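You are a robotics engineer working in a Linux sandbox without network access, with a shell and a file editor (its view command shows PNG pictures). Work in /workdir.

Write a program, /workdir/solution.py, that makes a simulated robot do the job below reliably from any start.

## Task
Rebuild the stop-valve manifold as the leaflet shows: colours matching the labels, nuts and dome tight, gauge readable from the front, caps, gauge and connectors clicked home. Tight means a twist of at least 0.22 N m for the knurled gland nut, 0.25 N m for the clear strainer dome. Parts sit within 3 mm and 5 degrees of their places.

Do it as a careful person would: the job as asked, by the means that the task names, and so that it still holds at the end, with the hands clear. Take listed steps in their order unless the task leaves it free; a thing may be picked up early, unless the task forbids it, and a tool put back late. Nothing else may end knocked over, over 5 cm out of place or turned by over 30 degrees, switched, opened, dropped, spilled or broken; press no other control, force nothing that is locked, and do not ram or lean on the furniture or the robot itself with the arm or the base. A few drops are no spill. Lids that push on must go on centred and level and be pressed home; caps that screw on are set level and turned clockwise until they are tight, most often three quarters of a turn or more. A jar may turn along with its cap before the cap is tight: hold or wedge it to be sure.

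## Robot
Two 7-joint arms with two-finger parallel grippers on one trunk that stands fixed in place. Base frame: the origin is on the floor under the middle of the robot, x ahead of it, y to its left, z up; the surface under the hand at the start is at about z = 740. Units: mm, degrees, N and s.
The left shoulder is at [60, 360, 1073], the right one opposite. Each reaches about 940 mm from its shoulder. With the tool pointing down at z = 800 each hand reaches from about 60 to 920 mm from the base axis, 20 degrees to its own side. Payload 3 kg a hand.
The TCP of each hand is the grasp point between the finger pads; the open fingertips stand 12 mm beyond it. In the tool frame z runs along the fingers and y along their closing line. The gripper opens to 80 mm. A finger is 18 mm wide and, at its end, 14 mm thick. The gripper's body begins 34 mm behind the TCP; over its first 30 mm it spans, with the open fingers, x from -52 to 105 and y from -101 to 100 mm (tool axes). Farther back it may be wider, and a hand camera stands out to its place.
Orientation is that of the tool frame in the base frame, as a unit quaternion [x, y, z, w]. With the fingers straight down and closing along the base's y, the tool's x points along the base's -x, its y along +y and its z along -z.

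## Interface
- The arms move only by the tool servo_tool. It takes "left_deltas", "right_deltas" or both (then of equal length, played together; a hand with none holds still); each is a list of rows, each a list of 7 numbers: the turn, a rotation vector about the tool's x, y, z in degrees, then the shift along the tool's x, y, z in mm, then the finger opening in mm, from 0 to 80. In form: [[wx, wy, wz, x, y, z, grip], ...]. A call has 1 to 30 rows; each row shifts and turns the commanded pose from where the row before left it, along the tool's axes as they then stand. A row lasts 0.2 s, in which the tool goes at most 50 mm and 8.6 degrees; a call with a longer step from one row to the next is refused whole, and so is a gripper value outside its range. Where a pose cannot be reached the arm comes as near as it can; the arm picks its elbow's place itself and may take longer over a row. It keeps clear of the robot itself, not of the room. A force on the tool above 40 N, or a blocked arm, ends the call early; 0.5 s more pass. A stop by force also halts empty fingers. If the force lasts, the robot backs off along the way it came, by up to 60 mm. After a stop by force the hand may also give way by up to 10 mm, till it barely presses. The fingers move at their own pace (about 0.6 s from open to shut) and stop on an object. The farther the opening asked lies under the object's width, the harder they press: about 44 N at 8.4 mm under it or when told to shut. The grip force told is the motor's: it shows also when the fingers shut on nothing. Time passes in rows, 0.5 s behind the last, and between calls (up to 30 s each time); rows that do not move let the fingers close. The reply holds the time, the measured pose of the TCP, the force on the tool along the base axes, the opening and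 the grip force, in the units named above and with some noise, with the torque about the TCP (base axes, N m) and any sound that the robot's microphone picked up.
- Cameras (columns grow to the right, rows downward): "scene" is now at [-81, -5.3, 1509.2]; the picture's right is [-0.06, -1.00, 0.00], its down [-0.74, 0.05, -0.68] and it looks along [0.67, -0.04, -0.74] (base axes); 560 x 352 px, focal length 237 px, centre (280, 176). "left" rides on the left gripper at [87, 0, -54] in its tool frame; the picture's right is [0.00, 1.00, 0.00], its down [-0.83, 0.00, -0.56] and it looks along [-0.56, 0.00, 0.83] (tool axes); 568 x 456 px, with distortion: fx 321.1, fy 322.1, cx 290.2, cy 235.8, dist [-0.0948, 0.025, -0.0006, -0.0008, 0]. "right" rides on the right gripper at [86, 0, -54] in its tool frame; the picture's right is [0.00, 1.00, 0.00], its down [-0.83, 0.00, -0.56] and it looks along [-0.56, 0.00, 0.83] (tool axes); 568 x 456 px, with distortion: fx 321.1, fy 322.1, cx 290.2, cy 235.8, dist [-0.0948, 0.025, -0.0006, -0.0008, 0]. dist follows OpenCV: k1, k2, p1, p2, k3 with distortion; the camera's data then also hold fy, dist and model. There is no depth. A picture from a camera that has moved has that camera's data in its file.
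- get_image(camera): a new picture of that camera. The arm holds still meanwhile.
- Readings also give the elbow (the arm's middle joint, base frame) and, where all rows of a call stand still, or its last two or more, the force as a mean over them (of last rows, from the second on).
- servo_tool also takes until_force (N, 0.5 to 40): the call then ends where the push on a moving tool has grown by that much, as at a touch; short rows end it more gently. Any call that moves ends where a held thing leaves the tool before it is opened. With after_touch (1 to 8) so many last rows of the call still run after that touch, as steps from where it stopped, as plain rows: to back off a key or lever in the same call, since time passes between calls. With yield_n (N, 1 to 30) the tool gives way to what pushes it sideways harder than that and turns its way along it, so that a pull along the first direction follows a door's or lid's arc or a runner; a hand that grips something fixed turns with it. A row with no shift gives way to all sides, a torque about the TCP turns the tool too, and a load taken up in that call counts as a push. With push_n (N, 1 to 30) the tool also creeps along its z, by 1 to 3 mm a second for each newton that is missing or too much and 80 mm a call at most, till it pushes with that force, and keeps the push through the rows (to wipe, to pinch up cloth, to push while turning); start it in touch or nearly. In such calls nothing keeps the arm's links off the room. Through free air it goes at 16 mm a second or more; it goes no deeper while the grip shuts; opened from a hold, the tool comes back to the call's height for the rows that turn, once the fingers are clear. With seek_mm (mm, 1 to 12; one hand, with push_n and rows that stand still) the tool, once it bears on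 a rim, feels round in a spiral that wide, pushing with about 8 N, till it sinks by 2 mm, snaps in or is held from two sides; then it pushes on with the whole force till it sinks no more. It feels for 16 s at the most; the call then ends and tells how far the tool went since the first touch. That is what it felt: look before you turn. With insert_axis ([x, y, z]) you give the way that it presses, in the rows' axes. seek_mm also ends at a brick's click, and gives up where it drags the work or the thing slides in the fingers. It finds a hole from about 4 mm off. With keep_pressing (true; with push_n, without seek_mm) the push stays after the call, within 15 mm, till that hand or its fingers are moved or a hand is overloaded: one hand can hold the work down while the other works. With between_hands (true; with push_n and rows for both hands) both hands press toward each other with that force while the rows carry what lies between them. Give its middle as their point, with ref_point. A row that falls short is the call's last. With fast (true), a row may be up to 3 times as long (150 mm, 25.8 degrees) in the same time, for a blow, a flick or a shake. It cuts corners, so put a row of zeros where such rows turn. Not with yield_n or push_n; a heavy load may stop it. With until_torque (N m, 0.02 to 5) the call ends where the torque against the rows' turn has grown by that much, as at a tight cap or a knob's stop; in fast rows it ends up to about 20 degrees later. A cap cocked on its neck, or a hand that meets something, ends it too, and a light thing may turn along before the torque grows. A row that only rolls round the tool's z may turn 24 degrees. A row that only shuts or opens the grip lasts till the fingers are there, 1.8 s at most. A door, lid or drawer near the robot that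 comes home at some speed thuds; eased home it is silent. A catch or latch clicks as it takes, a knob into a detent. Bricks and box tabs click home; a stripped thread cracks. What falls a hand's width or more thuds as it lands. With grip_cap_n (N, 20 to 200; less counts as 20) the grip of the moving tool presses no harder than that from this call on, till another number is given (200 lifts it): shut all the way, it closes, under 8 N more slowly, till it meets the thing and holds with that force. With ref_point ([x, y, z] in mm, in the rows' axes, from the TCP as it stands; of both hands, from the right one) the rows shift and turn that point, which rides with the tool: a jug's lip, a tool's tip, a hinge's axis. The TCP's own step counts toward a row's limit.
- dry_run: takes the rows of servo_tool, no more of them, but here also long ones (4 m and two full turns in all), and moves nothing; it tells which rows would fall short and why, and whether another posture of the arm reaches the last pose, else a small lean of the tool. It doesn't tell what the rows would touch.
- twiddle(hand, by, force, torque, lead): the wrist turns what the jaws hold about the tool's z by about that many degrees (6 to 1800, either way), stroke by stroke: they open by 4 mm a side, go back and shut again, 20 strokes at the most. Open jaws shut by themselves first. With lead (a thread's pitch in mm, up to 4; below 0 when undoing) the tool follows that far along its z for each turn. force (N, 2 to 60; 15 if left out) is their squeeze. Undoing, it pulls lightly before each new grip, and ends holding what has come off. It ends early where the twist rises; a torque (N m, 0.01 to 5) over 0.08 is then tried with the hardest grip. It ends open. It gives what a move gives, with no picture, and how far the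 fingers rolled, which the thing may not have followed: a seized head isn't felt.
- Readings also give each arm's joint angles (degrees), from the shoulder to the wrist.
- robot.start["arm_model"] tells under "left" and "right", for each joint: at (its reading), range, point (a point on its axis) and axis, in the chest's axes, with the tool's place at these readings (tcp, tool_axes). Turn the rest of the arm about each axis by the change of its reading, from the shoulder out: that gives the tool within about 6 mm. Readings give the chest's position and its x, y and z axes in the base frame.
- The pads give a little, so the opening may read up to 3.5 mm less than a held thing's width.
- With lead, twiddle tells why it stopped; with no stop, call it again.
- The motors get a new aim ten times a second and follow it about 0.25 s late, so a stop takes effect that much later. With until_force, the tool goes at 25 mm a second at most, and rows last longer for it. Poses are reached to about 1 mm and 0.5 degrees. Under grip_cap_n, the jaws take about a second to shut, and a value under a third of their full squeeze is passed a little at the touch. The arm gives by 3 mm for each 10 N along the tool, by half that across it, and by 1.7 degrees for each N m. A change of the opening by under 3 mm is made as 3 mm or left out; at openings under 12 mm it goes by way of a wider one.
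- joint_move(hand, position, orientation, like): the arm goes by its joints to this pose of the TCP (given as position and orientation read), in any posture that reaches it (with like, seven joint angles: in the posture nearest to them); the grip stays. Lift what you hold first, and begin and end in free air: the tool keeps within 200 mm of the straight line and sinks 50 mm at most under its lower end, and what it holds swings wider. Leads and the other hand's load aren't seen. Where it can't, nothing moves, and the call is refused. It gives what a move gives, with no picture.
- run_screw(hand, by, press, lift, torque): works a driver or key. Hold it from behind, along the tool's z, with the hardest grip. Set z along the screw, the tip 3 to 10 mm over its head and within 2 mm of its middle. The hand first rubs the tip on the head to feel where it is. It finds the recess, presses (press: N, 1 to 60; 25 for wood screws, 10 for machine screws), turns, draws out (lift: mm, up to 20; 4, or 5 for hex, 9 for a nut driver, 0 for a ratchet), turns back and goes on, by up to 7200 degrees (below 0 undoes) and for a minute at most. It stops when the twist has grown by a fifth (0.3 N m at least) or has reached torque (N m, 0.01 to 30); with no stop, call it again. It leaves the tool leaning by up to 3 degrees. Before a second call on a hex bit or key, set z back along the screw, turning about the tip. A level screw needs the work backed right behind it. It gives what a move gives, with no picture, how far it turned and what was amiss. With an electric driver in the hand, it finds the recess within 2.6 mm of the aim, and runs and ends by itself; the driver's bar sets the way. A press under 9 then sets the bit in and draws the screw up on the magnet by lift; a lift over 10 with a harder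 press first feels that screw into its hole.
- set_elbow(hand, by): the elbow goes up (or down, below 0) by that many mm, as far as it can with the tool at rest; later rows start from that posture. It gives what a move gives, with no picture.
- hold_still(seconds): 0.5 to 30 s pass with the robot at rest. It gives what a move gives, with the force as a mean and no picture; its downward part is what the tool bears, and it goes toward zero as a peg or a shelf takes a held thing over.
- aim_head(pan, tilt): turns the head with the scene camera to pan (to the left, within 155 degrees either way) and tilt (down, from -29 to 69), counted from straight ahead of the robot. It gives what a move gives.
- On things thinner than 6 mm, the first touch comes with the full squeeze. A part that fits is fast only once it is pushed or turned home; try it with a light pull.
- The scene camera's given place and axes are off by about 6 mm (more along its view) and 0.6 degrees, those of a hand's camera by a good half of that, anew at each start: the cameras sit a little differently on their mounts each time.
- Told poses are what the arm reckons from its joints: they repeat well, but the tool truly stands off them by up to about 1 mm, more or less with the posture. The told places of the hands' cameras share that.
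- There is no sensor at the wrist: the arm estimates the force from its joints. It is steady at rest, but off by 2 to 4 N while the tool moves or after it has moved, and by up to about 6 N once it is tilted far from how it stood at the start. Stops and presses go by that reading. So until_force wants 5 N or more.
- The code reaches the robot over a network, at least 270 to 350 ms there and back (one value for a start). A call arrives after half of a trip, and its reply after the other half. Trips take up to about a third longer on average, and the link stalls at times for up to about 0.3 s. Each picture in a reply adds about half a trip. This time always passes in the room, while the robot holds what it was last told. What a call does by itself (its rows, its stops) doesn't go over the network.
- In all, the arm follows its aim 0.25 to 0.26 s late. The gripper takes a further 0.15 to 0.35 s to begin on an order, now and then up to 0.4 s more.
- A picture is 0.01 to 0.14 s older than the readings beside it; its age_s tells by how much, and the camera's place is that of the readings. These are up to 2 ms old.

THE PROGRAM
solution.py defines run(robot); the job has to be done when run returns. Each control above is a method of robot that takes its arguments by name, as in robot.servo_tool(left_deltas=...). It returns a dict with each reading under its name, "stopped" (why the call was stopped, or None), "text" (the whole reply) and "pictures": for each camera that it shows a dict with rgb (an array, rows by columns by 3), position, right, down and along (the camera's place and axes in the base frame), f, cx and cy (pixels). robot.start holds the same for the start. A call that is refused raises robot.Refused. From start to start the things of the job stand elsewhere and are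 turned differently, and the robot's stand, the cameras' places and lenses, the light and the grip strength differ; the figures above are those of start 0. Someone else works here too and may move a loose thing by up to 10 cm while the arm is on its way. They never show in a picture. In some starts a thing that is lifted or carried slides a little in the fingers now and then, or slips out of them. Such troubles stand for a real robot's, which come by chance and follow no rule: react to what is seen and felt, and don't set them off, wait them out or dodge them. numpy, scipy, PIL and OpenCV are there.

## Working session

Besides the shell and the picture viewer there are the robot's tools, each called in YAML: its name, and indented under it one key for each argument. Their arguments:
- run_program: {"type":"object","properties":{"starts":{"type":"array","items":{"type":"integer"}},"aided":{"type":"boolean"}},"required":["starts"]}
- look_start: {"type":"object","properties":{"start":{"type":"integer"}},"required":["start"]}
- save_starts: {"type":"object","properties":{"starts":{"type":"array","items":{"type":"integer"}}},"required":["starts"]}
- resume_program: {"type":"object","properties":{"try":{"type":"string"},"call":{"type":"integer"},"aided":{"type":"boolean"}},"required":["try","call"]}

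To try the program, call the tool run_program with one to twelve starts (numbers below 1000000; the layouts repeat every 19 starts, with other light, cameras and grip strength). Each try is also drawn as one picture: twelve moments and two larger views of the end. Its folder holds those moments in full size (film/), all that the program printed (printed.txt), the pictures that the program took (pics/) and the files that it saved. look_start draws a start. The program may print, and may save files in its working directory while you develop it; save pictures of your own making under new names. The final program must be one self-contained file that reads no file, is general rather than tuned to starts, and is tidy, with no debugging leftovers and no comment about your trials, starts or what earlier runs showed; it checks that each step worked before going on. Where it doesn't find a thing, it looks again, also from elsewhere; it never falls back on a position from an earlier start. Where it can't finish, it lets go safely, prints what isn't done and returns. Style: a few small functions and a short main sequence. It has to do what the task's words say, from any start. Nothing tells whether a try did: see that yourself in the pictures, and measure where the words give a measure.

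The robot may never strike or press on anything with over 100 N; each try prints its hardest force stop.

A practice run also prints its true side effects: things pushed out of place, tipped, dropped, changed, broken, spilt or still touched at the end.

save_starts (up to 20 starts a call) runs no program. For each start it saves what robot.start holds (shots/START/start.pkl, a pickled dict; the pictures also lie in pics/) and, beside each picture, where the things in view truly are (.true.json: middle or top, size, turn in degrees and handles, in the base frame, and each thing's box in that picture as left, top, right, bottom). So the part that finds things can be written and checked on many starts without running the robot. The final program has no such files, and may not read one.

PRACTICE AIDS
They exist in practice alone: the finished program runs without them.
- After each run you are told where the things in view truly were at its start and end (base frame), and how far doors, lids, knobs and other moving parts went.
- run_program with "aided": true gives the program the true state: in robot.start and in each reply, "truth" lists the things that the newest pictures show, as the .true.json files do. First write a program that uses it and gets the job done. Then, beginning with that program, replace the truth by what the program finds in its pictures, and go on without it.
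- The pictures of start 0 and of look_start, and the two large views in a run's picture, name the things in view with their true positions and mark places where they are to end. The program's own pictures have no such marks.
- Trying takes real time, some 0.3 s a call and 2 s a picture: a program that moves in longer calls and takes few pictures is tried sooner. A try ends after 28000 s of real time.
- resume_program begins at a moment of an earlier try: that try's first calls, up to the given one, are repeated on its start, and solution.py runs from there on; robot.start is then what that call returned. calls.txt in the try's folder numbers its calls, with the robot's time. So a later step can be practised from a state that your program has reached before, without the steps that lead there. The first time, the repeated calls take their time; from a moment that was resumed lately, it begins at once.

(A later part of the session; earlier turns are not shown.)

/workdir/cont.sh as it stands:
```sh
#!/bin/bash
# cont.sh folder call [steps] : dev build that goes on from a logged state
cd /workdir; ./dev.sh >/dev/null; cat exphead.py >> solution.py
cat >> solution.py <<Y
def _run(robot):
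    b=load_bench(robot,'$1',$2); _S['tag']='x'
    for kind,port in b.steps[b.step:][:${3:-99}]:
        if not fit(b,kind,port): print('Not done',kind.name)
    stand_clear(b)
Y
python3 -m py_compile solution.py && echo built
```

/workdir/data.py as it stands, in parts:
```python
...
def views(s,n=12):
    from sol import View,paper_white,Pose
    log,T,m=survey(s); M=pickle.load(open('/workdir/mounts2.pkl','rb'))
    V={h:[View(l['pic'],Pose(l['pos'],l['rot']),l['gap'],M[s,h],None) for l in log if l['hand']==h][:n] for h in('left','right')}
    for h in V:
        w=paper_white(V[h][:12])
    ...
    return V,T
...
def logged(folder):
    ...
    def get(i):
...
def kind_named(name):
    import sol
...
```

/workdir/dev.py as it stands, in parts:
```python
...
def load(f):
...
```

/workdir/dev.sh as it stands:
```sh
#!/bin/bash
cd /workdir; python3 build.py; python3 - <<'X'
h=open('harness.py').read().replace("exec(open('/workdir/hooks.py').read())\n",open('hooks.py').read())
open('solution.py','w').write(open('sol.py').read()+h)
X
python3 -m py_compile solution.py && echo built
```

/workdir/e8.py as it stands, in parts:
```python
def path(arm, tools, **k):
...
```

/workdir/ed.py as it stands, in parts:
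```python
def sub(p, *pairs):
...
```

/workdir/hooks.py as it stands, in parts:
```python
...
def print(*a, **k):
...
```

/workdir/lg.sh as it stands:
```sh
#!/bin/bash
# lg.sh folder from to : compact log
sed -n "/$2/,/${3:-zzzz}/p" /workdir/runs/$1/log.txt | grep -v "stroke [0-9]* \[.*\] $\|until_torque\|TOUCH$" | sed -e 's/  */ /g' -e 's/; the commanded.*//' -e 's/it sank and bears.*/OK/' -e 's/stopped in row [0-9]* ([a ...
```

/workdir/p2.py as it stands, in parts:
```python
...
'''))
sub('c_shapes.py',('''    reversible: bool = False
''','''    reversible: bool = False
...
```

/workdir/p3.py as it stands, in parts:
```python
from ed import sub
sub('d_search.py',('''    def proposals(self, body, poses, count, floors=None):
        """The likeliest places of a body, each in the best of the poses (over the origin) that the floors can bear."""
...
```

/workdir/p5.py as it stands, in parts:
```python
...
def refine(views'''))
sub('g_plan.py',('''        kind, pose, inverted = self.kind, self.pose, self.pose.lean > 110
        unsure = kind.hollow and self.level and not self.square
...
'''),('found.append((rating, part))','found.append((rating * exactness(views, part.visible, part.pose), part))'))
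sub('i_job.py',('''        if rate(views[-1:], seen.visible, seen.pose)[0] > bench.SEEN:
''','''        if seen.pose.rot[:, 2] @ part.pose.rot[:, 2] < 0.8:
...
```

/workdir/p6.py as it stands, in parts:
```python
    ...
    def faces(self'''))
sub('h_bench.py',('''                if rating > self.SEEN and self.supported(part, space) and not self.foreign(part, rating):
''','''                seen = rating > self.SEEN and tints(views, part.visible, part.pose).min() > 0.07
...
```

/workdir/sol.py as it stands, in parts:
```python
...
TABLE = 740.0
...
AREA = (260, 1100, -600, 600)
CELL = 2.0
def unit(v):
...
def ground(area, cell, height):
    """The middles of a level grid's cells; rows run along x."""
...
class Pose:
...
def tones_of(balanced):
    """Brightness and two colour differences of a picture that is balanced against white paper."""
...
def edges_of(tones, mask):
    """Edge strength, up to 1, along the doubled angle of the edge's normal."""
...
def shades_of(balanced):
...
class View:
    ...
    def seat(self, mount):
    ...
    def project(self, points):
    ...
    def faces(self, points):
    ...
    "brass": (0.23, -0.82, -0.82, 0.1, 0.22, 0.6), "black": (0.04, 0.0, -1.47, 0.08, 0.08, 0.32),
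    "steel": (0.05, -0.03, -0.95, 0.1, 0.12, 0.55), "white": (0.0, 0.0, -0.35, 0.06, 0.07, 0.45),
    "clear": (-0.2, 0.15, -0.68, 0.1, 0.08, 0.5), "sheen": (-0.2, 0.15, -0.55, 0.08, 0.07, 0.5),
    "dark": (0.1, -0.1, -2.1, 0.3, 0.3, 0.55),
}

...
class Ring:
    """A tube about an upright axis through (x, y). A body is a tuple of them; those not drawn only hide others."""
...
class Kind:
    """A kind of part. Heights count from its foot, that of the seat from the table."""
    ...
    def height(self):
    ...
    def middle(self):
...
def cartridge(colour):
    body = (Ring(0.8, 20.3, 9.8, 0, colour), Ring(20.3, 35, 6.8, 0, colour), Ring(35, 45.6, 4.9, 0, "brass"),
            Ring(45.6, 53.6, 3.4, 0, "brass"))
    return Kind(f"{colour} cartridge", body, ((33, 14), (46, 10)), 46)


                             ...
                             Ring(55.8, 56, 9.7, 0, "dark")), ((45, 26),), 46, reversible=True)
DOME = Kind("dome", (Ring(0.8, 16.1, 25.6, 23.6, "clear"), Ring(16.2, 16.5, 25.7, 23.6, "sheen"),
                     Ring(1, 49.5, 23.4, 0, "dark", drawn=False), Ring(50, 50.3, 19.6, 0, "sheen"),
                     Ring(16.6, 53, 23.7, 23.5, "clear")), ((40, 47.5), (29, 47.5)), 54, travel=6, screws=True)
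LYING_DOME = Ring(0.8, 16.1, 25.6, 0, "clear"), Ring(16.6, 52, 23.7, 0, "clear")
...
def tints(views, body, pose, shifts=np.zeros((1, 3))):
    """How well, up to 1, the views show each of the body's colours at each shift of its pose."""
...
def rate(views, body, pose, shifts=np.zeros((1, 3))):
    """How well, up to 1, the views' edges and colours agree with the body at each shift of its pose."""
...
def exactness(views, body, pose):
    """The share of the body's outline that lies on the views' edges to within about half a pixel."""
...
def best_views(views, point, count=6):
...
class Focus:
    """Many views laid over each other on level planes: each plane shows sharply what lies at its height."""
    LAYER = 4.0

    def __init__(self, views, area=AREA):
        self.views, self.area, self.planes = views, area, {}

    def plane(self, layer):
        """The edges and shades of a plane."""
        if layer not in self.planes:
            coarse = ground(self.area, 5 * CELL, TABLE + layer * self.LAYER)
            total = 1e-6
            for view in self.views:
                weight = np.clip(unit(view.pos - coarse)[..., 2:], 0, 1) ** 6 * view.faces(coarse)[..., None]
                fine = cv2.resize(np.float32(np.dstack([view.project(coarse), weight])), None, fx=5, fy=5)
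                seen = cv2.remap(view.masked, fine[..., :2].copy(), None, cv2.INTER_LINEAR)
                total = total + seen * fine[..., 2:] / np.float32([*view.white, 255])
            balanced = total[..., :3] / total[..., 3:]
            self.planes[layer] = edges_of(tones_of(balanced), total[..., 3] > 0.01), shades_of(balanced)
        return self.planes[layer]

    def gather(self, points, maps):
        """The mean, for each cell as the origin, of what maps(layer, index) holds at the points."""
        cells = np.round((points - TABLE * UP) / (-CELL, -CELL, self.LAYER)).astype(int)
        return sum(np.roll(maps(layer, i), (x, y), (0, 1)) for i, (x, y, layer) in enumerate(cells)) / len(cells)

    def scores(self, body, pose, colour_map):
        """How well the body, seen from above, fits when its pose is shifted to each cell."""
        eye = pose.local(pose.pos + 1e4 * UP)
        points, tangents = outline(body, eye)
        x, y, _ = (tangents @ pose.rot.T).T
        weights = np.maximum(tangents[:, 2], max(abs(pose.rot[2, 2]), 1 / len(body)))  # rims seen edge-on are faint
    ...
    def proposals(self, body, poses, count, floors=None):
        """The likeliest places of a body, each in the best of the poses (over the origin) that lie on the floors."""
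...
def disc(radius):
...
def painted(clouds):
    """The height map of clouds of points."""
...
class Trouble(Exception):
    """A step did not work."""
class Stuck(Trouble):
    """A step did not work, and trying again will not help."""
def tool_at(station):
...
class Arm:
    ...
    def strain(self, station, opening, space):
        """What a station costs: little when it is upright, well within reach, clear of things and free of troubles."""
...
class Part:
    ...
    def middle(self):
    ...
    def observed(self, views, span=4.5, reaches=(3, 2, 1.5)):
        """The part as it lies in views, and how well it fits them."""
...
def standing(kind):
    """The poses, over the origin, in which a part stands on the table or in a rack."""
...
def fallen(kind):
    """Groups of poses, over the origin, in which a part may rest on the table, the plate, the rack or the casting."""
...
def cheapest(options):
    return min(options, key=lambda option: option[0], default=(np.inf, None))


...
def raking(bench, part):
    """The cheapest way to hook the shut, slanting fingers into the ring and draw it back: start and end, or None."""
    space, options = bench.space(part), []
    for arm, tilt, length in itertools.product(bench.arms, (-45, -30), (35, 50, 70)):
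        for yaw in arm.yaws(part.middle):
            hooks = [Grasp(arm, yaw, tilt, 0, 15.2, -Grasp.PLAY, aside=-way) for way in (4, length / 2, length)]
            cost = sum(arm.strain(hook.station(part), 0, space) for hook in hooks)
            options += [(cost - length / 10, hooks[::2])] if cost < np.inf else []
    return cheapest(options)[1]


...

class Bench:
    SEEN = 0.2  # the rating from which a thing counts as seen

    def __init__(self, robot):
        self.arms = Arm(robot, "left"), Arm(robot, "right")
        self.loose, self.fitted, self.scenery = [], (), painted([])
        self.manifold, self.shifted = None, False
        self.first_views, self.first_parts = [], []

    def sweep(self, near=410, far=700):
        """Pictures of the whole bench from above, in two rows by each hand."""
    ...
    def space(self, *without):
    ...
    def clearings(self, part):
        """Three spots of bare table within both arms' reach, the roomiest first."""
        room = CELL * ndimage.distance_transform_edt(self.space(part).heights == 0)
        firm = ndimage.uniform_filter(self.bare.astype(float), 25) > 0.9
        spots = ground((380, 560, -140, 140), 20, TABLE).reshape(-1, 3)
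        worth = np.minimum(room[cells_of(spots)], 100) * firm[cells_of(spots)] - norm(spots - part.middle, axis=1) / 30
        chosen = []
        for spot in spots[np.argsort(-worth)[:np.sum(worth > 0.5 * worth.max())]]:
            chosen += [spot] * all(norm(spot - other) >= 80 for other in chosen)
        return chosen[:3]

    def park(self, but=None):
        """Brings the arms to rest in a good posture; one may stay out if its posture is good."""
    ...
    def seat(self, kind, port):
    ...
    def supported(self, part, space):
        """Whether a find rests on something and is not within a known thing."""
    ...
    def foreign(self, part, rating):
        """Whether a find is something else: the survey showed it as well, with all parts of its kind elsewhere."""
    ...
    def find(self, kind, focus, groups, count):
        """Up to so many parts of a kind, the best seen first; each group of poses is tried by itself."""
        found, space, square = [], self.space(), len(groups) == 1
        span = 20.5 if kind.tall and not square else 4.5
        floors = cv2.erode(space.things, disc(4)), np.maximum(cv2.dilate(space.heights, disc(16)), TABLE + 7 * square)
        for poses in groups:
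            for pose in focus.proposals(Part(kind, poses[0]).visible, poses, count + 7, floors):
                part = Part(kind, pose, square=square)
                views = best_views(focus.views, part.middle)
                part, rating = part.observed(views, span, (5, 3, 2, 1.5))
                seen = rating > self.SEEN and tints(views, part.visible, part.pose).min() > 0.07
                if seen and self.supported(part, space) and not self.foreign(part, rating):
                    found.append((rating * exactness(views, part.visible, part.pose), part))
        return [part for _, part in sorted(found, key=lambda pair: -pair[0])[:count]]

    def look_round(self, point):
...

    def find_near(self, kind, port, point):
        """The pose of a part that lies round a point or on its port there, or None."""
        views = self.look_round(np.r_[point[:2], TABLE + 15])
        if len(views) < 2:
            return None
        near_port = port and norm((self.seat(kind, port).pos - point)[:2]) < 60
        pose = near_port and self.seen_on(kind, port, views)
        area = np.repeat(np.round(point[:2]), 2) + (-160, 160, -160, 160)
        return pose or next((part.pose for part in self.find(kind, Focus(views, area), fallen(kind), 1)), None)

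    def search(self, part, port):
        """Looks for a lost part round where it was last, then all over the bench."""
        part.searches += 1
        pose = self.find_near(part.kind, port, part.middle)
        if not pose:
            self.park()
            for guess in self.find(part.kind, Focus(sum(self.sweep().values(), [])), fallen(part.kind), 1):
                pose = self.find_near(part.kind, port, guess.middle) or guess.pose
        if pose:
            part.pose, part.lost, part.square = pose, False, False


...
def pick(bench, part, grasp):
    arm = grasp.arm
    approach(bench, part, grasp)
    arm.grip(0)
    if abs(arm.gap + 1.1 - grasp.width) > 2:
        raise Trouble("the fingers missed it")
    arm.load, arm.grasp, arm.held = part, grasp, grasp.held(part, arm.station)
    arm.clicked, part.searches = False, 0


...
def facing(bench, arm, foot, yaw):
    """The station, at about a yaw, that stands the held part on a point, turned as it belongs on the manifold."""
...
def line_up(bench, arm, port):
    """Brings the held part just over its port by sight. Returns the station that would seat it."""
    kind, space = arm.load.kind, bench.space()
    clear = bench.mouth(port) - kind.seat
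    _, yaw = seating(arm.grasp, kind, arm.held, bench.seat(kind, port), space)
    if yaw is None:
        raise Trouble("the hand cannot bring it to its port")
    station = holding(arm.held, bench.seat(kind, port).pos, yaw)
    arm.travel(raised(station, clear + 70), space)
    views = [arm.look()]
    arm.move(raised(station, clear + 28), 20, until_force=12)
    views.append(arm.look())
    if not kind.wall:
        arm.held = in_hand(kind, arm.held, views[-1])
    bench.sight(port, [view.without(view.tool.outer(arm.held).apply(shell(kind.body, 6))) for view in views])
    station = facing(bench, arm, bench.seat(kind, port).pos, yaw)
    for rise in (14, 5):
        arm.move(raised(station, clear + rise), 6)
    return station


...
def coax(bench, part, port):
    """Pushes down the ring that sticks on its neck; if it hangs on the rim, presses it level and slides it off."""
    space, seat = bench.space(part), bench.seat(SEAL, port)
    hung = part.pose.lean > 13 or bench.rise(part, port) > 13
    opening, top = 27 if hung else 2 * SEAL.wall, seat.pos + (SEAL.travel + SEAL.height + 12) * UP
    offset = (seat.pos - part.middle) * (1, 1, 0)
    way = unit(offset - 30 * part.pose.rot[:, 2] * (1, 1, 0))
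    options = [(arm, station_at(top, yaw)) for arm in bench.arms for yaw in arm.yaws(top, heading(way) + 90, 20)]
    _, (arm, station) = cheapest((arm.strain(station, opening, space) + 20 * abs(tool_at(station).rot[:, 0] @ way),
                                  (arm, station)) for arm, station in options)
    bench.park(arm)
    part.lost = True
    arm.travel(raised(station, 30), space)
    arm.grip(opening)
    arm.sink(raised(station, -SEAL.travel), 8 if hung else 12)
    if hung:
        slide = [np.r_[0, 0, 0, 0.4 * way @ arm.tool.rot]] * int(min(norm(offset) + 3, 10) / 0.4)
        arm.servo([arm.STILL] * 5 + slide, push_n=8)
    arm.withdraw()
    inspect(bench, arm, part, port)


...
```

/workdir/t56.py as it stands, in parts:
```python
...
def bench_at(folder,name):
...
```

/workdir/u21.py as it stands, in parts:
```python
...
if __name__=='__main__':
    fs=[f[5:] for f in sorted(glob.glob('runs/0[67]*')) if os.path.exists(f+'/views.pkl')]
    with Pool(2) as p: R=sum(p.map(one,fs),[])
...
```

View /workdir/pics/m1.png

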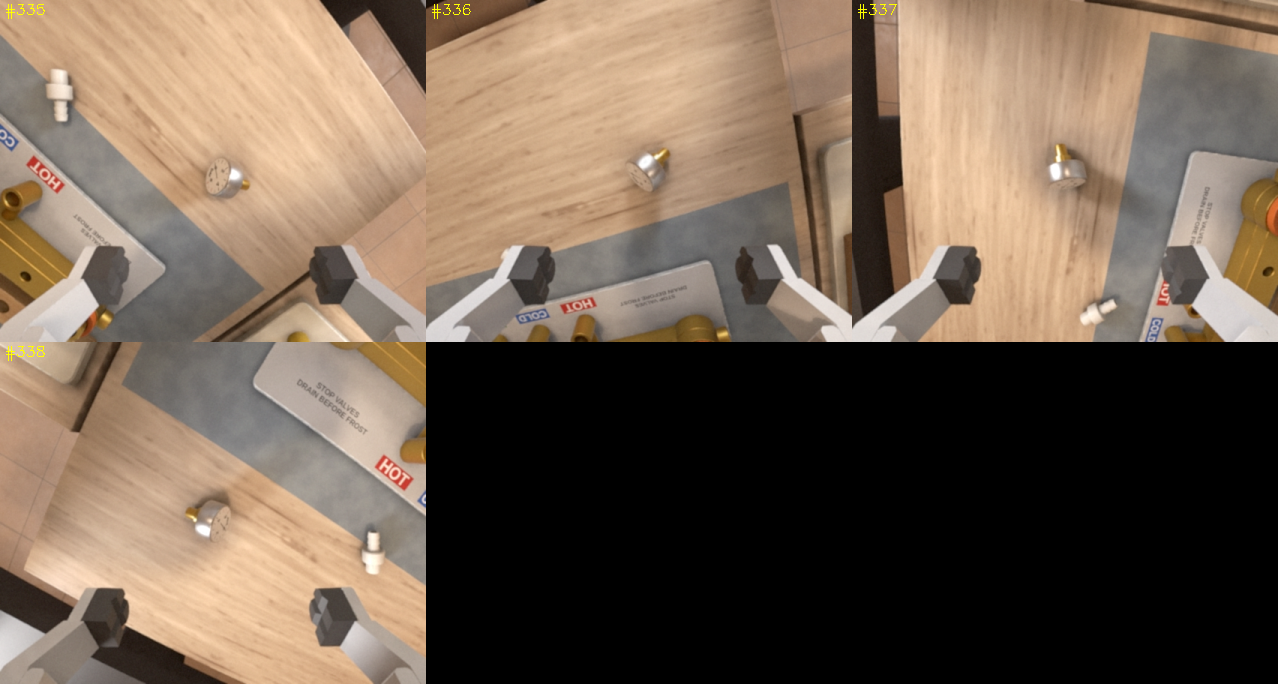

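```bash
cd /workdir; python3 - <<'E'
from ed import sub
sub('c_shapes.py',
('"white": (0.0, 0.0, -0.35, 0.06, 0.07, 0.45),','"white": (0.03, -0.03, -0.35, 0.075, 0.08, 0.45),'),
('''    "dark": (0.1, -0.1, -2.1, 0.3, 0.3, 0.55),
''','''    "film": (-0.1, 0.07, -0.6, 0.11, 0.09, 0.5), "dark": (0.1, -0.1, -2.1, 0.3, 0.3, 0.55),
'''),
('DOME = Kind("dome", (Ring(0.8, 16.1, 25.6, 23.6, "clear")','DOME = Kind("dome", (Ring(0.8, 16.1, 25.6, 23.6, "film")'),
('Ring(16.6, 53, 23.7, 23.5, "clear"))','Ring(16.6, 53, 23.7, 23.5, "film"))'),
('((33, 14), (46, 10)), 46)','((33, 14), (47.5, 10)), 46)'))
sub('g_plan.py',
('''    return min(options, key=lambda option: option[0], default=(np.inf, None))
''','''    """The pair of cost and choice with the least cost; no choice if none is feasible."""
    return min([(np.inf, None), *options], key=lambda option: option[0])
'''),
('''            options += [(cost - length / 10, hooks[::2])] if cost < np.inf else []
''','''            options.append((cost - length / 10, hooks[::2]))
'''))
sub('i_job.py',
('''    station = facing(bench, arm, bench.seat(kind, port).pos, yaw)
    for rise''','''    station = facing(bench, arm, bench.seat(kind, port).pos, yaw)
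    if abs(station[3] - yaw) > 8 and arm.strain(station, arm.grasp.opening, space) == np.inf:
        raise Trouble("it has turned in the fingers")
    for rise'''),
('''    _, (arm, station) = cheapest((arm.strain(station, opening, space) + 20 * abs(tool_at(station).rot[:, 0] @ way),
                                  (arm, station)) for arm, station in options)
    bench.park(arm)
''','''    _, option = cheapest((arm.strain(station, opening, space) + 20 * abs(tool_at(station).rot[:, 0] @ way),
                          (arm, station)) for arm, station in options)
    if not option:
        raise Stuck("no hand can push it down")
    arm, station = option
    bench.park(arm)
'''))
E
python3 build.py; awk 'length>120' sol.py; cat u15.py | cut -c1-200; cat > u23.py <<'E'
"""dump all candidates of the logged searches that have a truth"""
from t56 import *
import os,sys
from multiprocessing import Pool
cv2.setNumThreads(1)
def one(job):
    f,n=job; L,get=logged(f); e=[e for e in L['events'] if e['what']=='find'][n]; kind=kind_named(e['kind'])
    name='find%d.pkl'%(max(e['views'])+1)
    if not os.path.exists('runs/%s/%s'%(f,name)): return None
    b=bench_at(f,name); S=pickle.load(open('runs/%s/states.pkl'%f,'rb')); b.first_parts=[Part(kind_named(n),Pose(p,q),l) for n,p,q,l,*_ in S[min(S)]['loose']]; b.first_views=[get(i) for i in range(24)]
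    vs=[get(i) for i in e['views']]; F=Focus(vs,e['area']); space=b.space(); span=20.5 if kind.tall else 4.5
    T=[t_ for v in vs for t_ in v.truth if kind.name.split()[-1] in t_['name'] and not('dome' in t_['name'] and kind.name=='strainer')]
    floors=cv2.erode(space.things,disc(4)),np.maximum(cv2.dilate(space.heights,disc(16)),TABLE); C=[]
    for poses in fallen(kind):
        for pose in F.proposals(Part(kind,poses[0]).visible,poses,8,floors):
            p=Part(kind,pose,square=False); v=best_views(vs,p.middle); p,r=p.observed(v,span,(5,3,2,1.5))
            if r>0.1:
                c=min(T,key=lambda t:norm(t['centre']-p.middle),default=None)
                C.append(dict(at=p.middle,lean=p.pose.lean,r=r,tint=tints(v,p.visible,p.pose).min(),supp=b.supported(p,space),foreign=b.foreign(p,r),exact=exactness(v,p.visible,p.pose),d=norm(c['centre']-p.middle) if c else np.nan,tl=c['tilt'] if c else np.nan))
    return dict(f=f,n=n,kind=kind.name,views=e['views'],area=e['area'],C=C)
if __name__=='__main__':
    jobs=[]
    for f in sorted(sum((glob.glob('runs/'+a) for a in sys.argv[2:]),[])):
        f=f[5:]
        try: L,_=logged(f); assert os.path.exists('runs/%s/states.pkl'%f)
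        except Exception: continue
        seen={}
        for n,e in enumerate([e for e in L['events'] if e['what']=='find']):
            key=(e['kind'],tuple(np.round(np.array(e['area'])/8))); seen[key]=seen.get(key,0)+1
            if max(e['views'])>23 and seen[key]<=2: jobs.append((f,n))
    print(len(jobs),flush=True)
    with Pool(2,maxtasksperchild=8) as p: R=[r for r in p.imap(one,jobs) if r]
    pickle.dump(R,open(sys.argv[1],'wb')); print('done',len(R))
E
ls -d runs/06* runs/07* | cut -c6-8 | uniq -c | tr '\n' ' '; (nohup python3 u23.py cands1.pkl '06*' '07*' > u23.out 2>&1 &) ; sleep 45; cat u23.out
```

```text
"""survey offline on logged runs: all found? margins"""
from t56 import *
import sys
from multiprocessing import Pool
cv2.setNumThreads(1)
def one(f):
    L,get=logged(f); vs=[get(i) for i in range(24)]; S=pickle.load(open('runs/%s/states.pkl'%f,'rb')); D=S[min(S)]
    b=Bench.__new__(Bench); b.loose=[]; b.fitted=(); b.scenery=painted([]); b.first_parts=b.first_views=[]; b.manifold=Pose(*D['manifold']); focus=Focus(vs)
    kinds=[kind_named(n) for n,_ in D['steps']]; out=[]; worst=0
    for kind in dict.fromkeys(kinds):
        n=kinds.count(kind); found=b.find(kind,focus,[standing(kind)],n+1); b.loose+=found[:n]
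        old=[p for nm,p,*_ in D['loose'] if nm==kind.name]
        if len(found)<n or any(min(norm(p.pose.pos-o) for o in old)>2 or p.pose.lean>1 for p in found[:n]): out.append('DIFF '+kind.name)
        sc=[rate(best_views(vs,p.middle),p.visible,p.pose)[0]*exactness(best_views(vs,p.middle),p.visible,p.pose) for p in found]
        r=[rate(best_views(vs,p.middle),p.visible,p.pose)[0] for p in found]
        if len(found)>n and sc[n]>.5*sc[n-1]: out.append('%s %.2f/%.2f (r %.2f/%.2f) at %s'%(kind.name,sc[n-1],sc[n],r[n-1],r[n],found[n].middle.round()))

    return f+' '+'; '.join(out)
fs=[f[5:] for a in sys.argv[1:] for f in sorted(glob.glob('runs/'+a)) if glob.glob(f+'/states.pkl')]
with Pool(2) as p:
    for r in p.imap(one,fs): print(r,flush=True)
      5 060       3 061       1 062       1 063       1 064       1 065       1 066       1 067       6 068       1 069       1 070       1 071       1 072       1 073       1 074       6 075       6 076       1 077       6 078 142
```

```bash
cd /workdir; grep -n "FOUND\|cands" runs/078_start405/log.txt | sed -n 7,12p | cut -c1-170; python3 - <<'E'
import glob,cv2,numpy as np
fs=[f for f in sorted(glob.glob('runs/078_start405/pics/*.png'),key=lambda f:int(f.split('/')[-1].split('_')[0])) if not f.split('/')[-1].startswith('000')]
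im=[cv2.resize(cv2.imread(fs[i]),(426,342)) for i in (123,124,125,126,127,139)]
cv2.imwrite('pics/m1.png',np.vstack([np.hstack(im[:3]),np.hstack(im[3:])]))
E
```

```text
212:[513]    cands 0.15 [750.  50. 759.] L99; 0.15 [750.  50. 759.] L99; 0.14 [730.  61. 792.] L10; 0.12 [701.  75. 815.] L5; 0.12 [898. 277. 752.] L84;
213:[569]    cands 0.25 [914. 457. 765.] L18; 0.23 [908. -81. 767.] L9; 0.21 [557. 544. 784.] L19; 0.19 [ 600. -433.  754.] L95; 0.18 [913. -97. 779.] L96;
214:[569] NOT FOUND [808.8 204.3 900.3] lean 10 err [-42.2 -96.7 133.3] #151
219:[579]    cands 0.13 [751.  50. 759.] L99; 0.13 [751.  50. 759.] L99; 0.13 [734.  67. 816.] L0; 0.12 [771.  46. 819.] L7; 0.11 [899. 381. 772.] L14;
221:[635]    cands 0.26 [915. 457. 765.] L20; 0.25 [908. -81. 768.] L9; 0.24 [ 690. -439.  749.] L107; 0.21 [913. -97. 780.] L94; 0.20 [ 690. -527.  749.] L88;
222:[635] NOT FOUND [808.8 204.3 900.3] lean 10 err [-42.2 -96.7 133.3] #180
```

View /workdir/pics/m1.png

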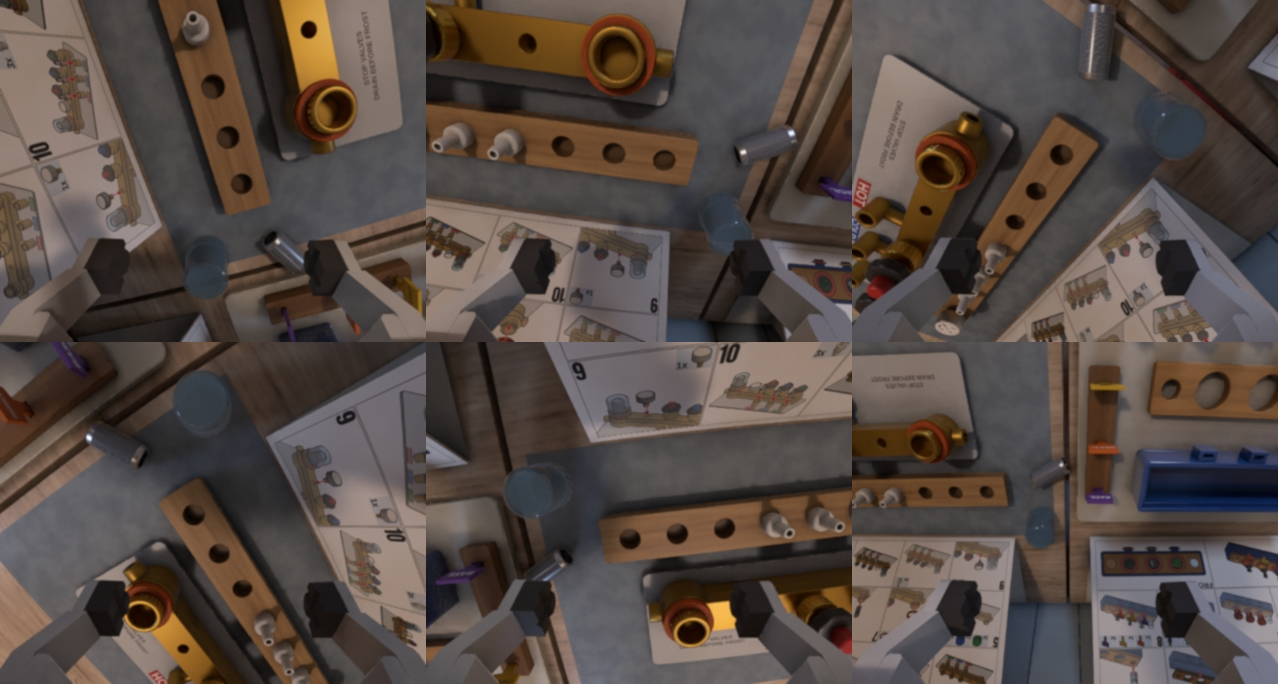

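```bash
cd /workdir; sleep 560; cat u23.out
```

```text
142
```

```bash
cd /workdir; python3 - <<'E'
from ed import sub
sub('d_search.py',
('''    """Many views laid over each other on level planes: each plane shows sharply what lies at its height."""
    LAYER = 4.0

    def __init__(self, views, area=AREA):
        self.views, self.area, self.planes = views, area, {}

    def plane(self, layer):
        """The edges and shades of a plane."""
        if layer not in self.planes:
            coarse = ground(self.area, 5 * CELL, TABLE + layer * self.LAYER)
            total = 1e-6
            for view in self.views:
                weight = np.clip(unit(view.pos - coarse)[..., 2:], 0, 1) ** 6 * view.faces(coarse)[..., None]
                fine = cv2.resize(np.float32(np.dstack([view.project(coarse), weight])), None, fx=5, fy=5)
                seen = cv2.remap(view.masked, fine[..., :2].copy(), None, cv2.INTER_LINEAR)
                total = total + seen * fine[..., 2:] / np.float32([*view.white, 255])
            balanced = total[..., :3] / total[..., 3:]
            self.planes[layer] = edges_of(tones_of(balanced), total[..., 3] > 0.01), shades_of(balanced)
        return self.planes[layer]
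''','''    """Many views laid over each other on level planes: each plane shows sharply what lies at its height."""
    LAYER = 4.0

    def __init__(self, views, area=AREA, earlier=()):
        self.views, self.area, self.earlier, self.planes = views, area, earlier, {}

    def overlay(self, views, layer):
        coarse, total = ground(self.area, 5 * CELL, TABLE + layer * self.LAYER), 1e-6
        for view in views:
            weight = np.clip(unit(view.pos - coarse)[..., 2:], 0, 1) ** 6 * view.faces(coarse)[..., None]
            fine = cv2.resize(np.float32(np.dstack([view.project(coarse), weight])), None, fx=5, fy=5)
            seen = cv2.remap(view.masked, fine[..., :2].copy(), None, cv2.INTER_LINEAR)
            total = total + seen * fine[..., 2:] / np.float32([*view.white, 255])
        balanced = total[..., :3] / total[..., 3:]
        return edges_of(tones_of(balanced), total[..., 3] > 0.01), shades_of(balanced)

    def plane(self, layer):
        """The edges of a plane, less those that the earlier views show, and its shades."""
        if layer not in self.planes:
            edges, shades = self.overlay(self.views, layer)
            self.planes[layer] = edges - self.overlay(self.earlier, layer)[0] if self.earlier else edges, shades
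        return self.planes[layer]
'''))
sub('h_bench.py',
('def find_near(self, kind, port, point):','def find_near(self, kind, port, point, earlier):'),
('''        area = np.repeat(np.round(point[:2]), 2) + (-160, 160, -160, 160)
        return pose or next((part.pose for part in self.find(kind, Focus(views, area), fallen(kind), 1)), None)
''','''        focus = Focus(views, np.repeat(np.round(point[:2]), 2) + (-160, 160, -160, 160), earlier)
        return pose or next((part.pose for part in self.find(kind, focus, fallen(kind), 1)), None)
'''),
('''        """Looks for a lost part round where it was last, then all over the bench."""
        part.searches += 1
        pose = self.find_near(part.kind, port, part.middle)
        if not pose:
            self.park()
            for guess in self.find(part.kind, Focus(sum(self.sweep().values(), [])), fallen(part.kind), 1):
                pose = self.find_near(part.kind, port, guess.middle) or guess.pose
''','''        """Looks for a lost part round where it was last, then all over; every other time only at what has changed."""
        kind, earlier = part.kind, self.first_views * (part.searches % 2)
        part.searches += 1
        pose = self.find_near(kind, port, part.middle, earlier)
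        if not pose:
            self.park()
            for guess in self.find(kind, Focus(sum(self.sweep().values(), []), AREA, earlier), fallen(kind), 1):
                pose = self.find_near(kind, port, guess.middle, earlier) or guess.pose
'''))
E
python3 build.py; awk 'length>120' sol.py; grep -n "find_near\|missed\|'pick'" hooks.py | cut -c1-200; sleep 420; cat u23.out
```

```text
13:_wrap('pick', lambda r, pre, b, part, g: _log('  held', g.arm.held.pos, _ang(g.arm.held), 'gap', g.arm.gap, 'J', [round(j) for j in g.arm.joints]))
142
done 142
```

```bash
cd /workdir; cat > u24.py <<'E'
import pickle,numpy as np,sys
R=pickle.load(open(sys.argv[1],'rb'))
def pick(r,seen=.2,tint=.07):
    C=[c for c in r['C'] if c['r']>seen and c['tint']>tint and c['supp'] and not c['foreign']]
    return max(C,key=lambda c:c['r']*c['exact'],default=None)
def good(r,c):
    dl=abs(c['tl']-c['lean'])
    if r['kind'] in('strainer','handwheel','sealing ring'): dl=min(dl,abs(180-c['tl']-c['lean']))
    return c['d']<7 and dl<16
if __name__=='__main__':
  for seen,tint in((.2,.07),(.2,.03),(.17,.07),(.15,.07),(.15,.03)):
    n=dict(ok=0,bad=0,none=0,unk=0)
    for r in R:
        c=pick(r,seen,tint); n['none' if c is None else 'unk' if np.isnan(c['d']) else 'ok' if good(r,c) else 'bad']+=1
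    print(seen,tint,n)
  def s(c): return '%s L%.0f r%.2f t%.2f e%.2f %s%s d%.0f tl%.0f'%(c['at'].round().astype(int),c['lean'],c['r'],c['tint'],c['exact'],'' if c['supp'] else 'UNSUP ','FOR' if c['foreign'] else '',c['d'],c['tl'])
  for r in R:
    c=pick(r)
    if c is None or not np.isnan(c['d']) and not good(r,c):
        g=max([c for c in r['C'] if c['d']<7 and c['supp']],key=lambda c:c['r']*c['exact'],default=None); lo=pick(r,.15,.03)
        print(r['f'][:3]+'_'+r['f'].split('start')[1],r['kind'],r['n'],len(r['views']),'PICK '+s(c) if c else 'NONE'+(' low: '+s(lo) if lo and lo is not g else ''),'| true',s(g) if g else '-')
E
python3 u24.py cands1.pkl | sed 's/  */ /g'
```

```text
0.2 0.07 {'ok': 90, 'bad': 9, 'none': 18, 'unk': 25}
0.2 0.03 {'ok': 90, 'bad': 9, 'none': 18, 'unk': 25}
0.17 0.07 {'ok': 90, 'bad': 15, 'none': 10, 'unk': 27}
0.15 0.07 {'ok': 89, 'bad': 17, 'none': 8, 'unk': 28}
0.15 0.03 {'ok': 89, 'bad': 17, 'none': 8, 'unk': 28}
060_217 dome 12 24 PICK [951 131 765] L103 r0.40 t0.54 e0.39 d2 tl0 | true [951 131 765] L103 r0.40 t0.54 e0.39 d2 tl0
065_215 blue cap 2 5 PICK [615 -41 749] L11 r0.24 t0.22 e0.29 d117 tl85 | true -
065_215 blue cap 3 24 PICK [716 593 797] L98 r0.30 t0.64 e0.44 d526 tl0 | true -
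065_215 blue cap 4 5 NONE low: [615 -41 749] L7 r0.19 t0.22 e0.28 d117 tl85 | true -
065_215 blue cap 5 24 PICK [714 520 800] L99 r0.29 t0.67 e0.40 d460 tl0 | true -
075_311 dome 1 5 NONE low: [896 446 813] L81 r0.15 t0.13 e0.30 dnan tlnan | true -
078_402 gauge 8 5 NONE low: [ 859 -173 754] L63 r0.19 t0.19 e0.26 dnan tlnan | true -
078_402 gauge 9 24 NONE low: [ 883 -185 781] L80 r0.16 t0.18 e0.37 dnan tlnan | true -
078_402 gauge 10 3 NONE | true [ 879 -186 782] L169 r0.17 t0.27 e0.27 d3 tl134
078_402 gauge 11 3 PICK [730 -19 769] L92 r0.22 t0.30 e0.56 d228 tl142 | true [ 887 -186 771] L173 r0.16 t0.19 e0.26 d6 tl142
078_402 gauge 12 5 NONE | true -
078_402 gauge 14 3 NONE | true [ 887 -186 772] L168 r0.18 t0.18 e0.30 d5 tl142
078_402 gauge 15 3 NONE | true [ 884 -190 774] L167 r0.19 t0.20 e0.30 d2 tl142
078_402 gauge 17 3 NONE | true [ 889 -188 772] L173 r0.15 t0.20 e0.23 d7 tl142
078_402 gauge 20 3 NONE | true [ 887 -189 773] L172 r0.17 t0.22 e0.24 d4 tl142
078_403 blue cartridge 0 5 NONE | true -
078_403 strainer 6 5 NONE low: [ 601 -119 759] L87 r0.17 t0.06 e0.40 d870 tl180 | true -
078_403 strainer 7 24 NONE | true -
078_403 strainer 8 5 NONE low: [ 612 -111 776] L6 r0.19 t0.30 e0.38 d882 tl180 | true -
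078_403 strainer 9 24 NONE | true -
078_403 connector 18 5 PICK [485 -99 753] L91 r0.48 t0.61 e0.65 d266 tl0 | true -
078_403 gauge 20 24 NONE | true -
078_403 gauge 22 24 NONE | true -
078_403 connector 31 5 PICK [447 -91 752] L89 r0.38 t0.53 e0.66 d152 tl1 | true -
078_403 connector 32 24 PICK [448 -91 750] L92 r0.33 t0.51 e0.45 d152 tl1 | true -
078_403 connector 33 5 PICK [447 -91 751] L90 r0.39 t0.53 e0.63 d152 tl1 | true -
078_404 dome 2 5 NONE | true -
```

```bash
cd /workdir; mv runs/078_start405/states.pkl /tmp/states405.pkl; timeout 570 python3 u15.py '068_*' '075_*' '076_*' '078_*' 2>&1 | cut -c1-200; mv /tmp/states405.pkl runs/078_start405/states.pkl
```

```text
068_start303 
068_start304 
068_start305 
068_start306 
068_start307 
068_start308 
075_start309 
075_start310 
075_start311 
075_start312 
075_start313 
075_start314 
076_start315 
076_start316 
076_start317 
076_start318 
076_start319 
076_start320 dome 0.13/0.13 (r 0.36/0.35) at [755. 392. 766.]
078_start401 
078_start402 
078_start403 
078_start404 
078_start406 
```

```bash
cd /workdir; cat > u25.py <<'E'
"""dome candidates in the surveys"""
from t56 import *
import sys
from multiprocessing import Pool
cv2.setNumThreads(1)
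def one(f):
    L,get=logged(f); vs=[get(i) for i in range(24)]; S=pickle.load(open('runs/%s/states.pkl'%f,'rb')); D=S[min(S)]
    b=Bench.__new__(Bench); b.fitted=(); b.scenery=painted([]); b.first_parts=b.first_views=[]; b.manifold=Pose(*D['manifold']); focus=Focus(vs); b.SEEN=0.12
    names=[n for n,*_ in D['loose']]; b.loose=[Part(kind_named(n),Pose(p,q)) for n,p,q,*_ in D['loose'][:names.index('dome')]]; old=D['loose'][names.index('dome')][1]
    out=f[:3]+'_'+f.split('start')[1]
    for p in b.find(DOME,focus,[standing(DOME)],3):
        v=best_views(vs,p.middle); out+=' | %s%s r%.2f e%.2f t%s'%('*'*int(norm(p.pose.pos-old)<4),p.middle[:2].round().astype(int),rate(v,p.visible,p.pose)[0],exactness(v,p.visible,p.pose),tints(v,p.visible,p.pose).ravel().astype(float).round(2))
        if len(sys.argv)==2 and 'start' in sys.argv[1]:
            w=v[0]; c=w.project(p.middle).astype(int); im=cv2.copyMakeBorder(w.rgb,90,90,90,90,0)[c[1]:c[1]+180,c[0]:c[0]+180]; one.ims.append(cv2.resize(im[:,:,::-1],None,fx=2,fy=2)); cv2.imwrite('pics/m1.png',np.hstack(one.ims))
    return re.sub(' +',' ',out)
one.ims=[]
fs=[f[5:] for a in sys.argv[1:] for f in sorted(glob.glob('runs/'+a)) if glob.glob(f+'/views.pkl') and glob.glob(f+'/states.pkl')]
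with Pool(2) as p:
    for r in p.imap(one,fs): print(r,flush=True)
E
python3 u25.py '060_*' '061_*' '068_*' '075_*' '076_*' '078_*'; python3 u25.py 076_start320 >/dev/null
```

```text
060_215 | *[849 300] r0.32 e0.30 t[0.44 0.68] | [ 662 -227] r0.14 e0.20 t[0.42 0.08] | [607 274] r0.13 e0.21 t[0.36 0.18]
060_216 | *[797 289] r0.31 e0.32 t[0.38 0.63] | [503 -80] r0.12 e0.26 t[0.63 0.23] | [ 580 -189] r0.15 e0.21 t[0.5 0.2]
060_217 | *[867 144] r0.34 e0.30 t[0.55 0.7 ]
060_219 | *[832 131] r0.40 e0.34 t[0.64 0.79] | [659 116] r0.14 e0.19 t[0.47 0.09] | [742 130] r0.12 e0.18 t[0.42 0.11]
060_220 | *[778 139] r0.41 e0.30 t[0.6 0.76] | [671 132] r0.14 e0.17 t[0.44 0.12]
068_303 | *[821 123] r0.33 e0.31 t[0.5 0.66] | [636 103] r0.16 e0.19 t[0.53 0.16] | [720 122] r0.14 e0.20 t[0.43 0.21]
068_304 | *[794 284] r0.34 e0.30 t[0.63 0.78]
068_305 | *[883 188] r0.29 e0.31 t[0.53 0.74]
068_306 | *[855 196] r0.39 e0.35 t[0.57 0.57] | [582 181] r0.15 e0.21 t[0.35 0.28] | [785 49] r0.15 e0.22 t[0.53 0.22]
068_307 | *[827 182] r0.31 e0.32 t[0.46 0.68] | [ 545 -251] r0.13 e0.23 t[0.35 0.11] | [755 166] r0.15 e0.18 t[0.41 0.21]
068_308 | *[804 180] r0.37 e0.35 t[0.48 0.77] | [682 163] r0.16 e0.18 t[0.45 0.2 ] | [506 164] r0.13 e0.20 t[0.37 0.15]
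075_309 | *[834 180] r0.30 e0.29 t[0.49 0.72]
075_310 | *[850 302] r0.33 e0.31 t[0.43 0.7 ] | [ 796 -218] r0.16 e0.30 t[0.27 0.08] | [ 661 -226] r0.17 e0.20 t[0.51 0.12]
075_311 | *[796 291] r0.29 e0.31 t[0.46 0.73] | [504 -65] r0.13 e0.24 t[0.69 0.26] | [ 581 -194] r0.13 e0.17 t[0.48 0.15]
075_312 | *[868 144] r0.33 e0.31 t[0.5 0.7] | [551 98] r0.12 e0.23 t[0.34 0.11]
075_313 | *[736 180] r0.38 e0.32 t[0.7 0.65] | [1039 199] r0.13 e0.29 t[0.56 0.3 ]
075_314 | *[831 130] r0.36 e0.31 t[0.56 0.77] | [658 115] r0.15 e0.22 t[0.49 0.11]
076_315 | *[779 139] r0.41 e0.31 t[0.56 0.72] | [ 685 -347] r0.18 e0.21 t[0.3 0.07] | [672 131] r0.15 e0.18 t[0.45 0.15]
076_316 | *[743 233] r0.37 e0.32 t[0.63 0.83] | [507 196] r0.13 e0.21 t[0.4 0.12]
076_317 | *[833 195] r0.33 e0.32 t[0.52 0.71]
076_318 | *[820 194] r0.32 e0.34 t[0.51 0.72] | [1041 228] r0.13 e0.31 t[0.6 0.38]
076_319 | *[862 193] r0.27 e0.30 t[0.46 0.72]
076_320 | *[755 392] r0.36 e0.38 t[0.46 0.77] | *[755 392] r0.35 e0.36 t[0.45 0.77] | [711 -95] r0.19 e0.18 t[0.58 0.19]
078_401 | *[853 196] r0.33 e0.29 t[0.54 0.64] | [1038 226] r0.12 e0.34 t[0.54 0.38]
078_402 | *[826 183] r0.37 e0.31 t[0.5 0.73] | [754 166] r0.15 e0.19 t[0.41 0.2 ] | [571 189] r0.13 e0.20 t[0.35 0.14]
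078_403 | *[804 182] r0.35 e0.32 t[0.58 0.75] | [1040 230] r0.14 e0.34 t[0.62 0.3 ]
078_404 | *[833 181] r0.31 e0.30 t[0.46 0.71] | [673 172] r0.13 e0.19 t[0.4 0.07]
078_406 | *[796 290] r0.33 e0.31 t[0.45 0.72] | [802 295] r0.16 e0.19 t[0.38 0.59] | [735 270] r0.13 e0.18 t[0.39 0.14]
```

View /workdir/pics/m1.png

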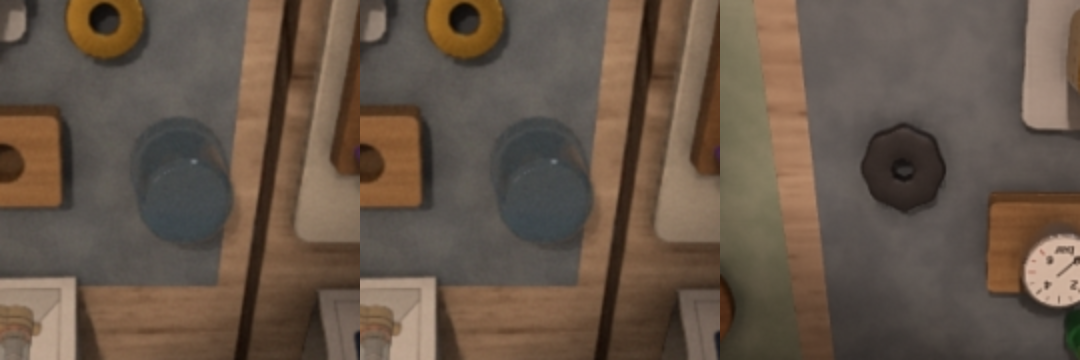

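```bash
cd /workdir; python3 - <<'E'
from ed import sub
sub('h_bench.py',
('''        return [part for _, part in sorted(found, key=lambda pair: -pair[0])[:count]]
''','''        return spaced([part for _, part in sorted(found, key=lambda pair: -pair[0])], 12, lambda p: p.middle)[:count]
'''),
('''        chosen = []
        for spot in spots[np.argsort(-worth)[:np.sum(worth > 0.5 * worth.max())]]:
            chosen += [spot] * all(norm(spot - other) >= 80 for other in chosen)
        return chosen[:3]
''','''        return spaced(spots[np.argsort(-worth)[:np.sum(worth > 0.5 * worth.max())]], 80)[:3]
'''),
('''class Bench:
''','''def spaced(things, distance, place=np.asarray):
    """The things, without those that lie nearer than a distance to an earlier one."""
    kept = []
    for thing in things:
        kept += [thing] * all(norm(place(thing) - place(other)) >= distance for other in kept)
    return kept


class Bench:
'''))
sub('i_job.py',('raise Trouble("the fingers missed it")','raise Trouble(f"the fingers missed it and shut to {arm.gap:.0f} mm")'))
E
./cont.sh 078_start404 625 1; awk 'length>120' sol.py
```

```text
built
```

resume_program:
  try: "078_start404"
  call: 625
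  aided: true

```text
start 404: the program ran to its end; ended at 1793 s after 176 calls; force stops 0; side effects: none; picture: runs/079_start404/film.png
truly, at the start (base frame, mm): red valve cartridge middle [717.0, -358.0, 767.0], turned 178.0 degrees; black handwheel middle [415.0, -230.0, 746.0], turned -88.0 degrees; blue valve cartridge middle [752.0, 195.0, 767.0], turned -8.0 degrees; black handwheel middle [647.0, -288.0, 746.0], turned -9.0 degrees; green valve cartridge middle [474.0, 9.0, 767.0], turned 71.0 degrees; black handwheel middle [486.0, -219.0, 746.0], turned -164.0 degrees; orange sealing ring middle [755.0, -274.0, 744.0], turned 89.0 degrees; gauze strainer middle [473.0, 73.0, 768.0], turned -53.0 degrees; knurled gland nut middle [535.0, 186.0, 747.0], turned -99.0 degrees; white hose connector middle [731.0, -25.0, 771.0], turned -90.0 degrees; knurled gland nut middle [603.0, 170.0, 747.0], turned -87.0 degrees; blue index cap middle [504.0, -126.0, 747.0], turned 179.0 degrees; white hose connector middle [732.0, -75.0, 771.0], turned -90.0 degrees; knurled gland nut middle [667.0, 173.0, 747.0], turned -88.0 degrees; green index cap middle [522.0, 5.0, 747.0], turned -86.0 degrees; white hose connector middle [732.0, -125.0, 771.0], turned -90.0 degrees
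truly, at the end (base frame, mm): black handwheel middle [650.0, -127.0, 826.0], turned -89.0 degrees; blue valve cartridge middle [650.0, -127.0, 813.0], turned 26.0 degrees; black handwheel middle [650.0, -193.0, 826.0], turned -45.0 degrees; black handwheel middle [650.0, -61.0, 826.0], turned -180.0 degrees; orange sealing ring middle [650.0, 68.0, 790.0], turned 17.0 degrees; gauze strainer middle [650.0, 69.0, 814.0], turned 108.0 degrees; knurled gland nut middle [650.0, -128.0, 803.0], turned 168.0 degrees; white hose connector middle [731.0, -25.0, 771.0], turned -90.0 degrees; knurled gland nut middle [650.0, -62.0, 803.0], turned -107.0 degrees; blue index cap middle [650.0, -127.0, 839.0], turned 179.0 degrees; white hose connector middle [732.0, -75.0, 771.0], turned -90.0 degrees; knurled gland nut middle [650.0, -194.0, 803.0], turned -123.0 degrees; green index cap middle [651.0, -194.0, 839.0], turned -66.0 degrees; white hose connector middle [732.0, -125.0, 771.0], turned -90.0 degrees; clear strainer dome middle [650.0, 68.0, 821.0], turned -29.0 degrees; pressure gauge middle [732.0, -190.0, 768.0], turned -90.0 degrees
calls 176 clock 1792.5 real 300
```

```bash
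cd /workdir; W=150 ./lg.sh 079_start404 "PLAN" | grep "PLAN\|PRINT\|held\|FOUND\|SET"; ./cont.sh 078_start404 713 1
```

```text
[84] PLAN dome (0, 130) [560.32 156.12 767.88] lean 95 left yaw -34 tilt 0 h 29 c44 STAGE t=1539 cpu 5s J3 [52, 1]
[92] held [29.35 -0.11 0.67] [-84.71 0.21] gap 45.6 J [1, 36, 20, 120, -26, 27, 6]
[98] SET DOWN [450.76 29.29 767.53] lean 90 lost True [451.7 27.6 825.2 -60.05 5.35 0.09]
[109] FOUND [451.31 26.19 765.8 ] lean 94 #41
[109] PLAN dome (0, 130) [437.95 49. 767.61] lean 94 left yaw -60 tilt -55 h 40 c15 STAGE t=1610 cpu 15s J3 [57, 1]
[118] held [25.3 0.47 34.37] [-39.4 -0.67] gap 46.0 J [-103, -70, 136, 76, 22, 102, -31]
[124] SET DOWN [449.99 -49.53 766.5 ] lean 0 lost False [ 450.9 -47.6 837.5 -119.83 39.04 0.21]
[124] PLAN dome (0, 130) [449.99 -49.53 740. ] lean 0 right yaw 45 tilt 0 h 40 c1 t=1678 cpu 1s J3 [136, 1]
[134] held [ 0.75 0. 43.3 ] [0.04 0. ] gap 46.4 J [11, 27, 23, 135, -29, 22, 14]
[176] PRINT calls 176 clock 1792.5 real 300
built
```

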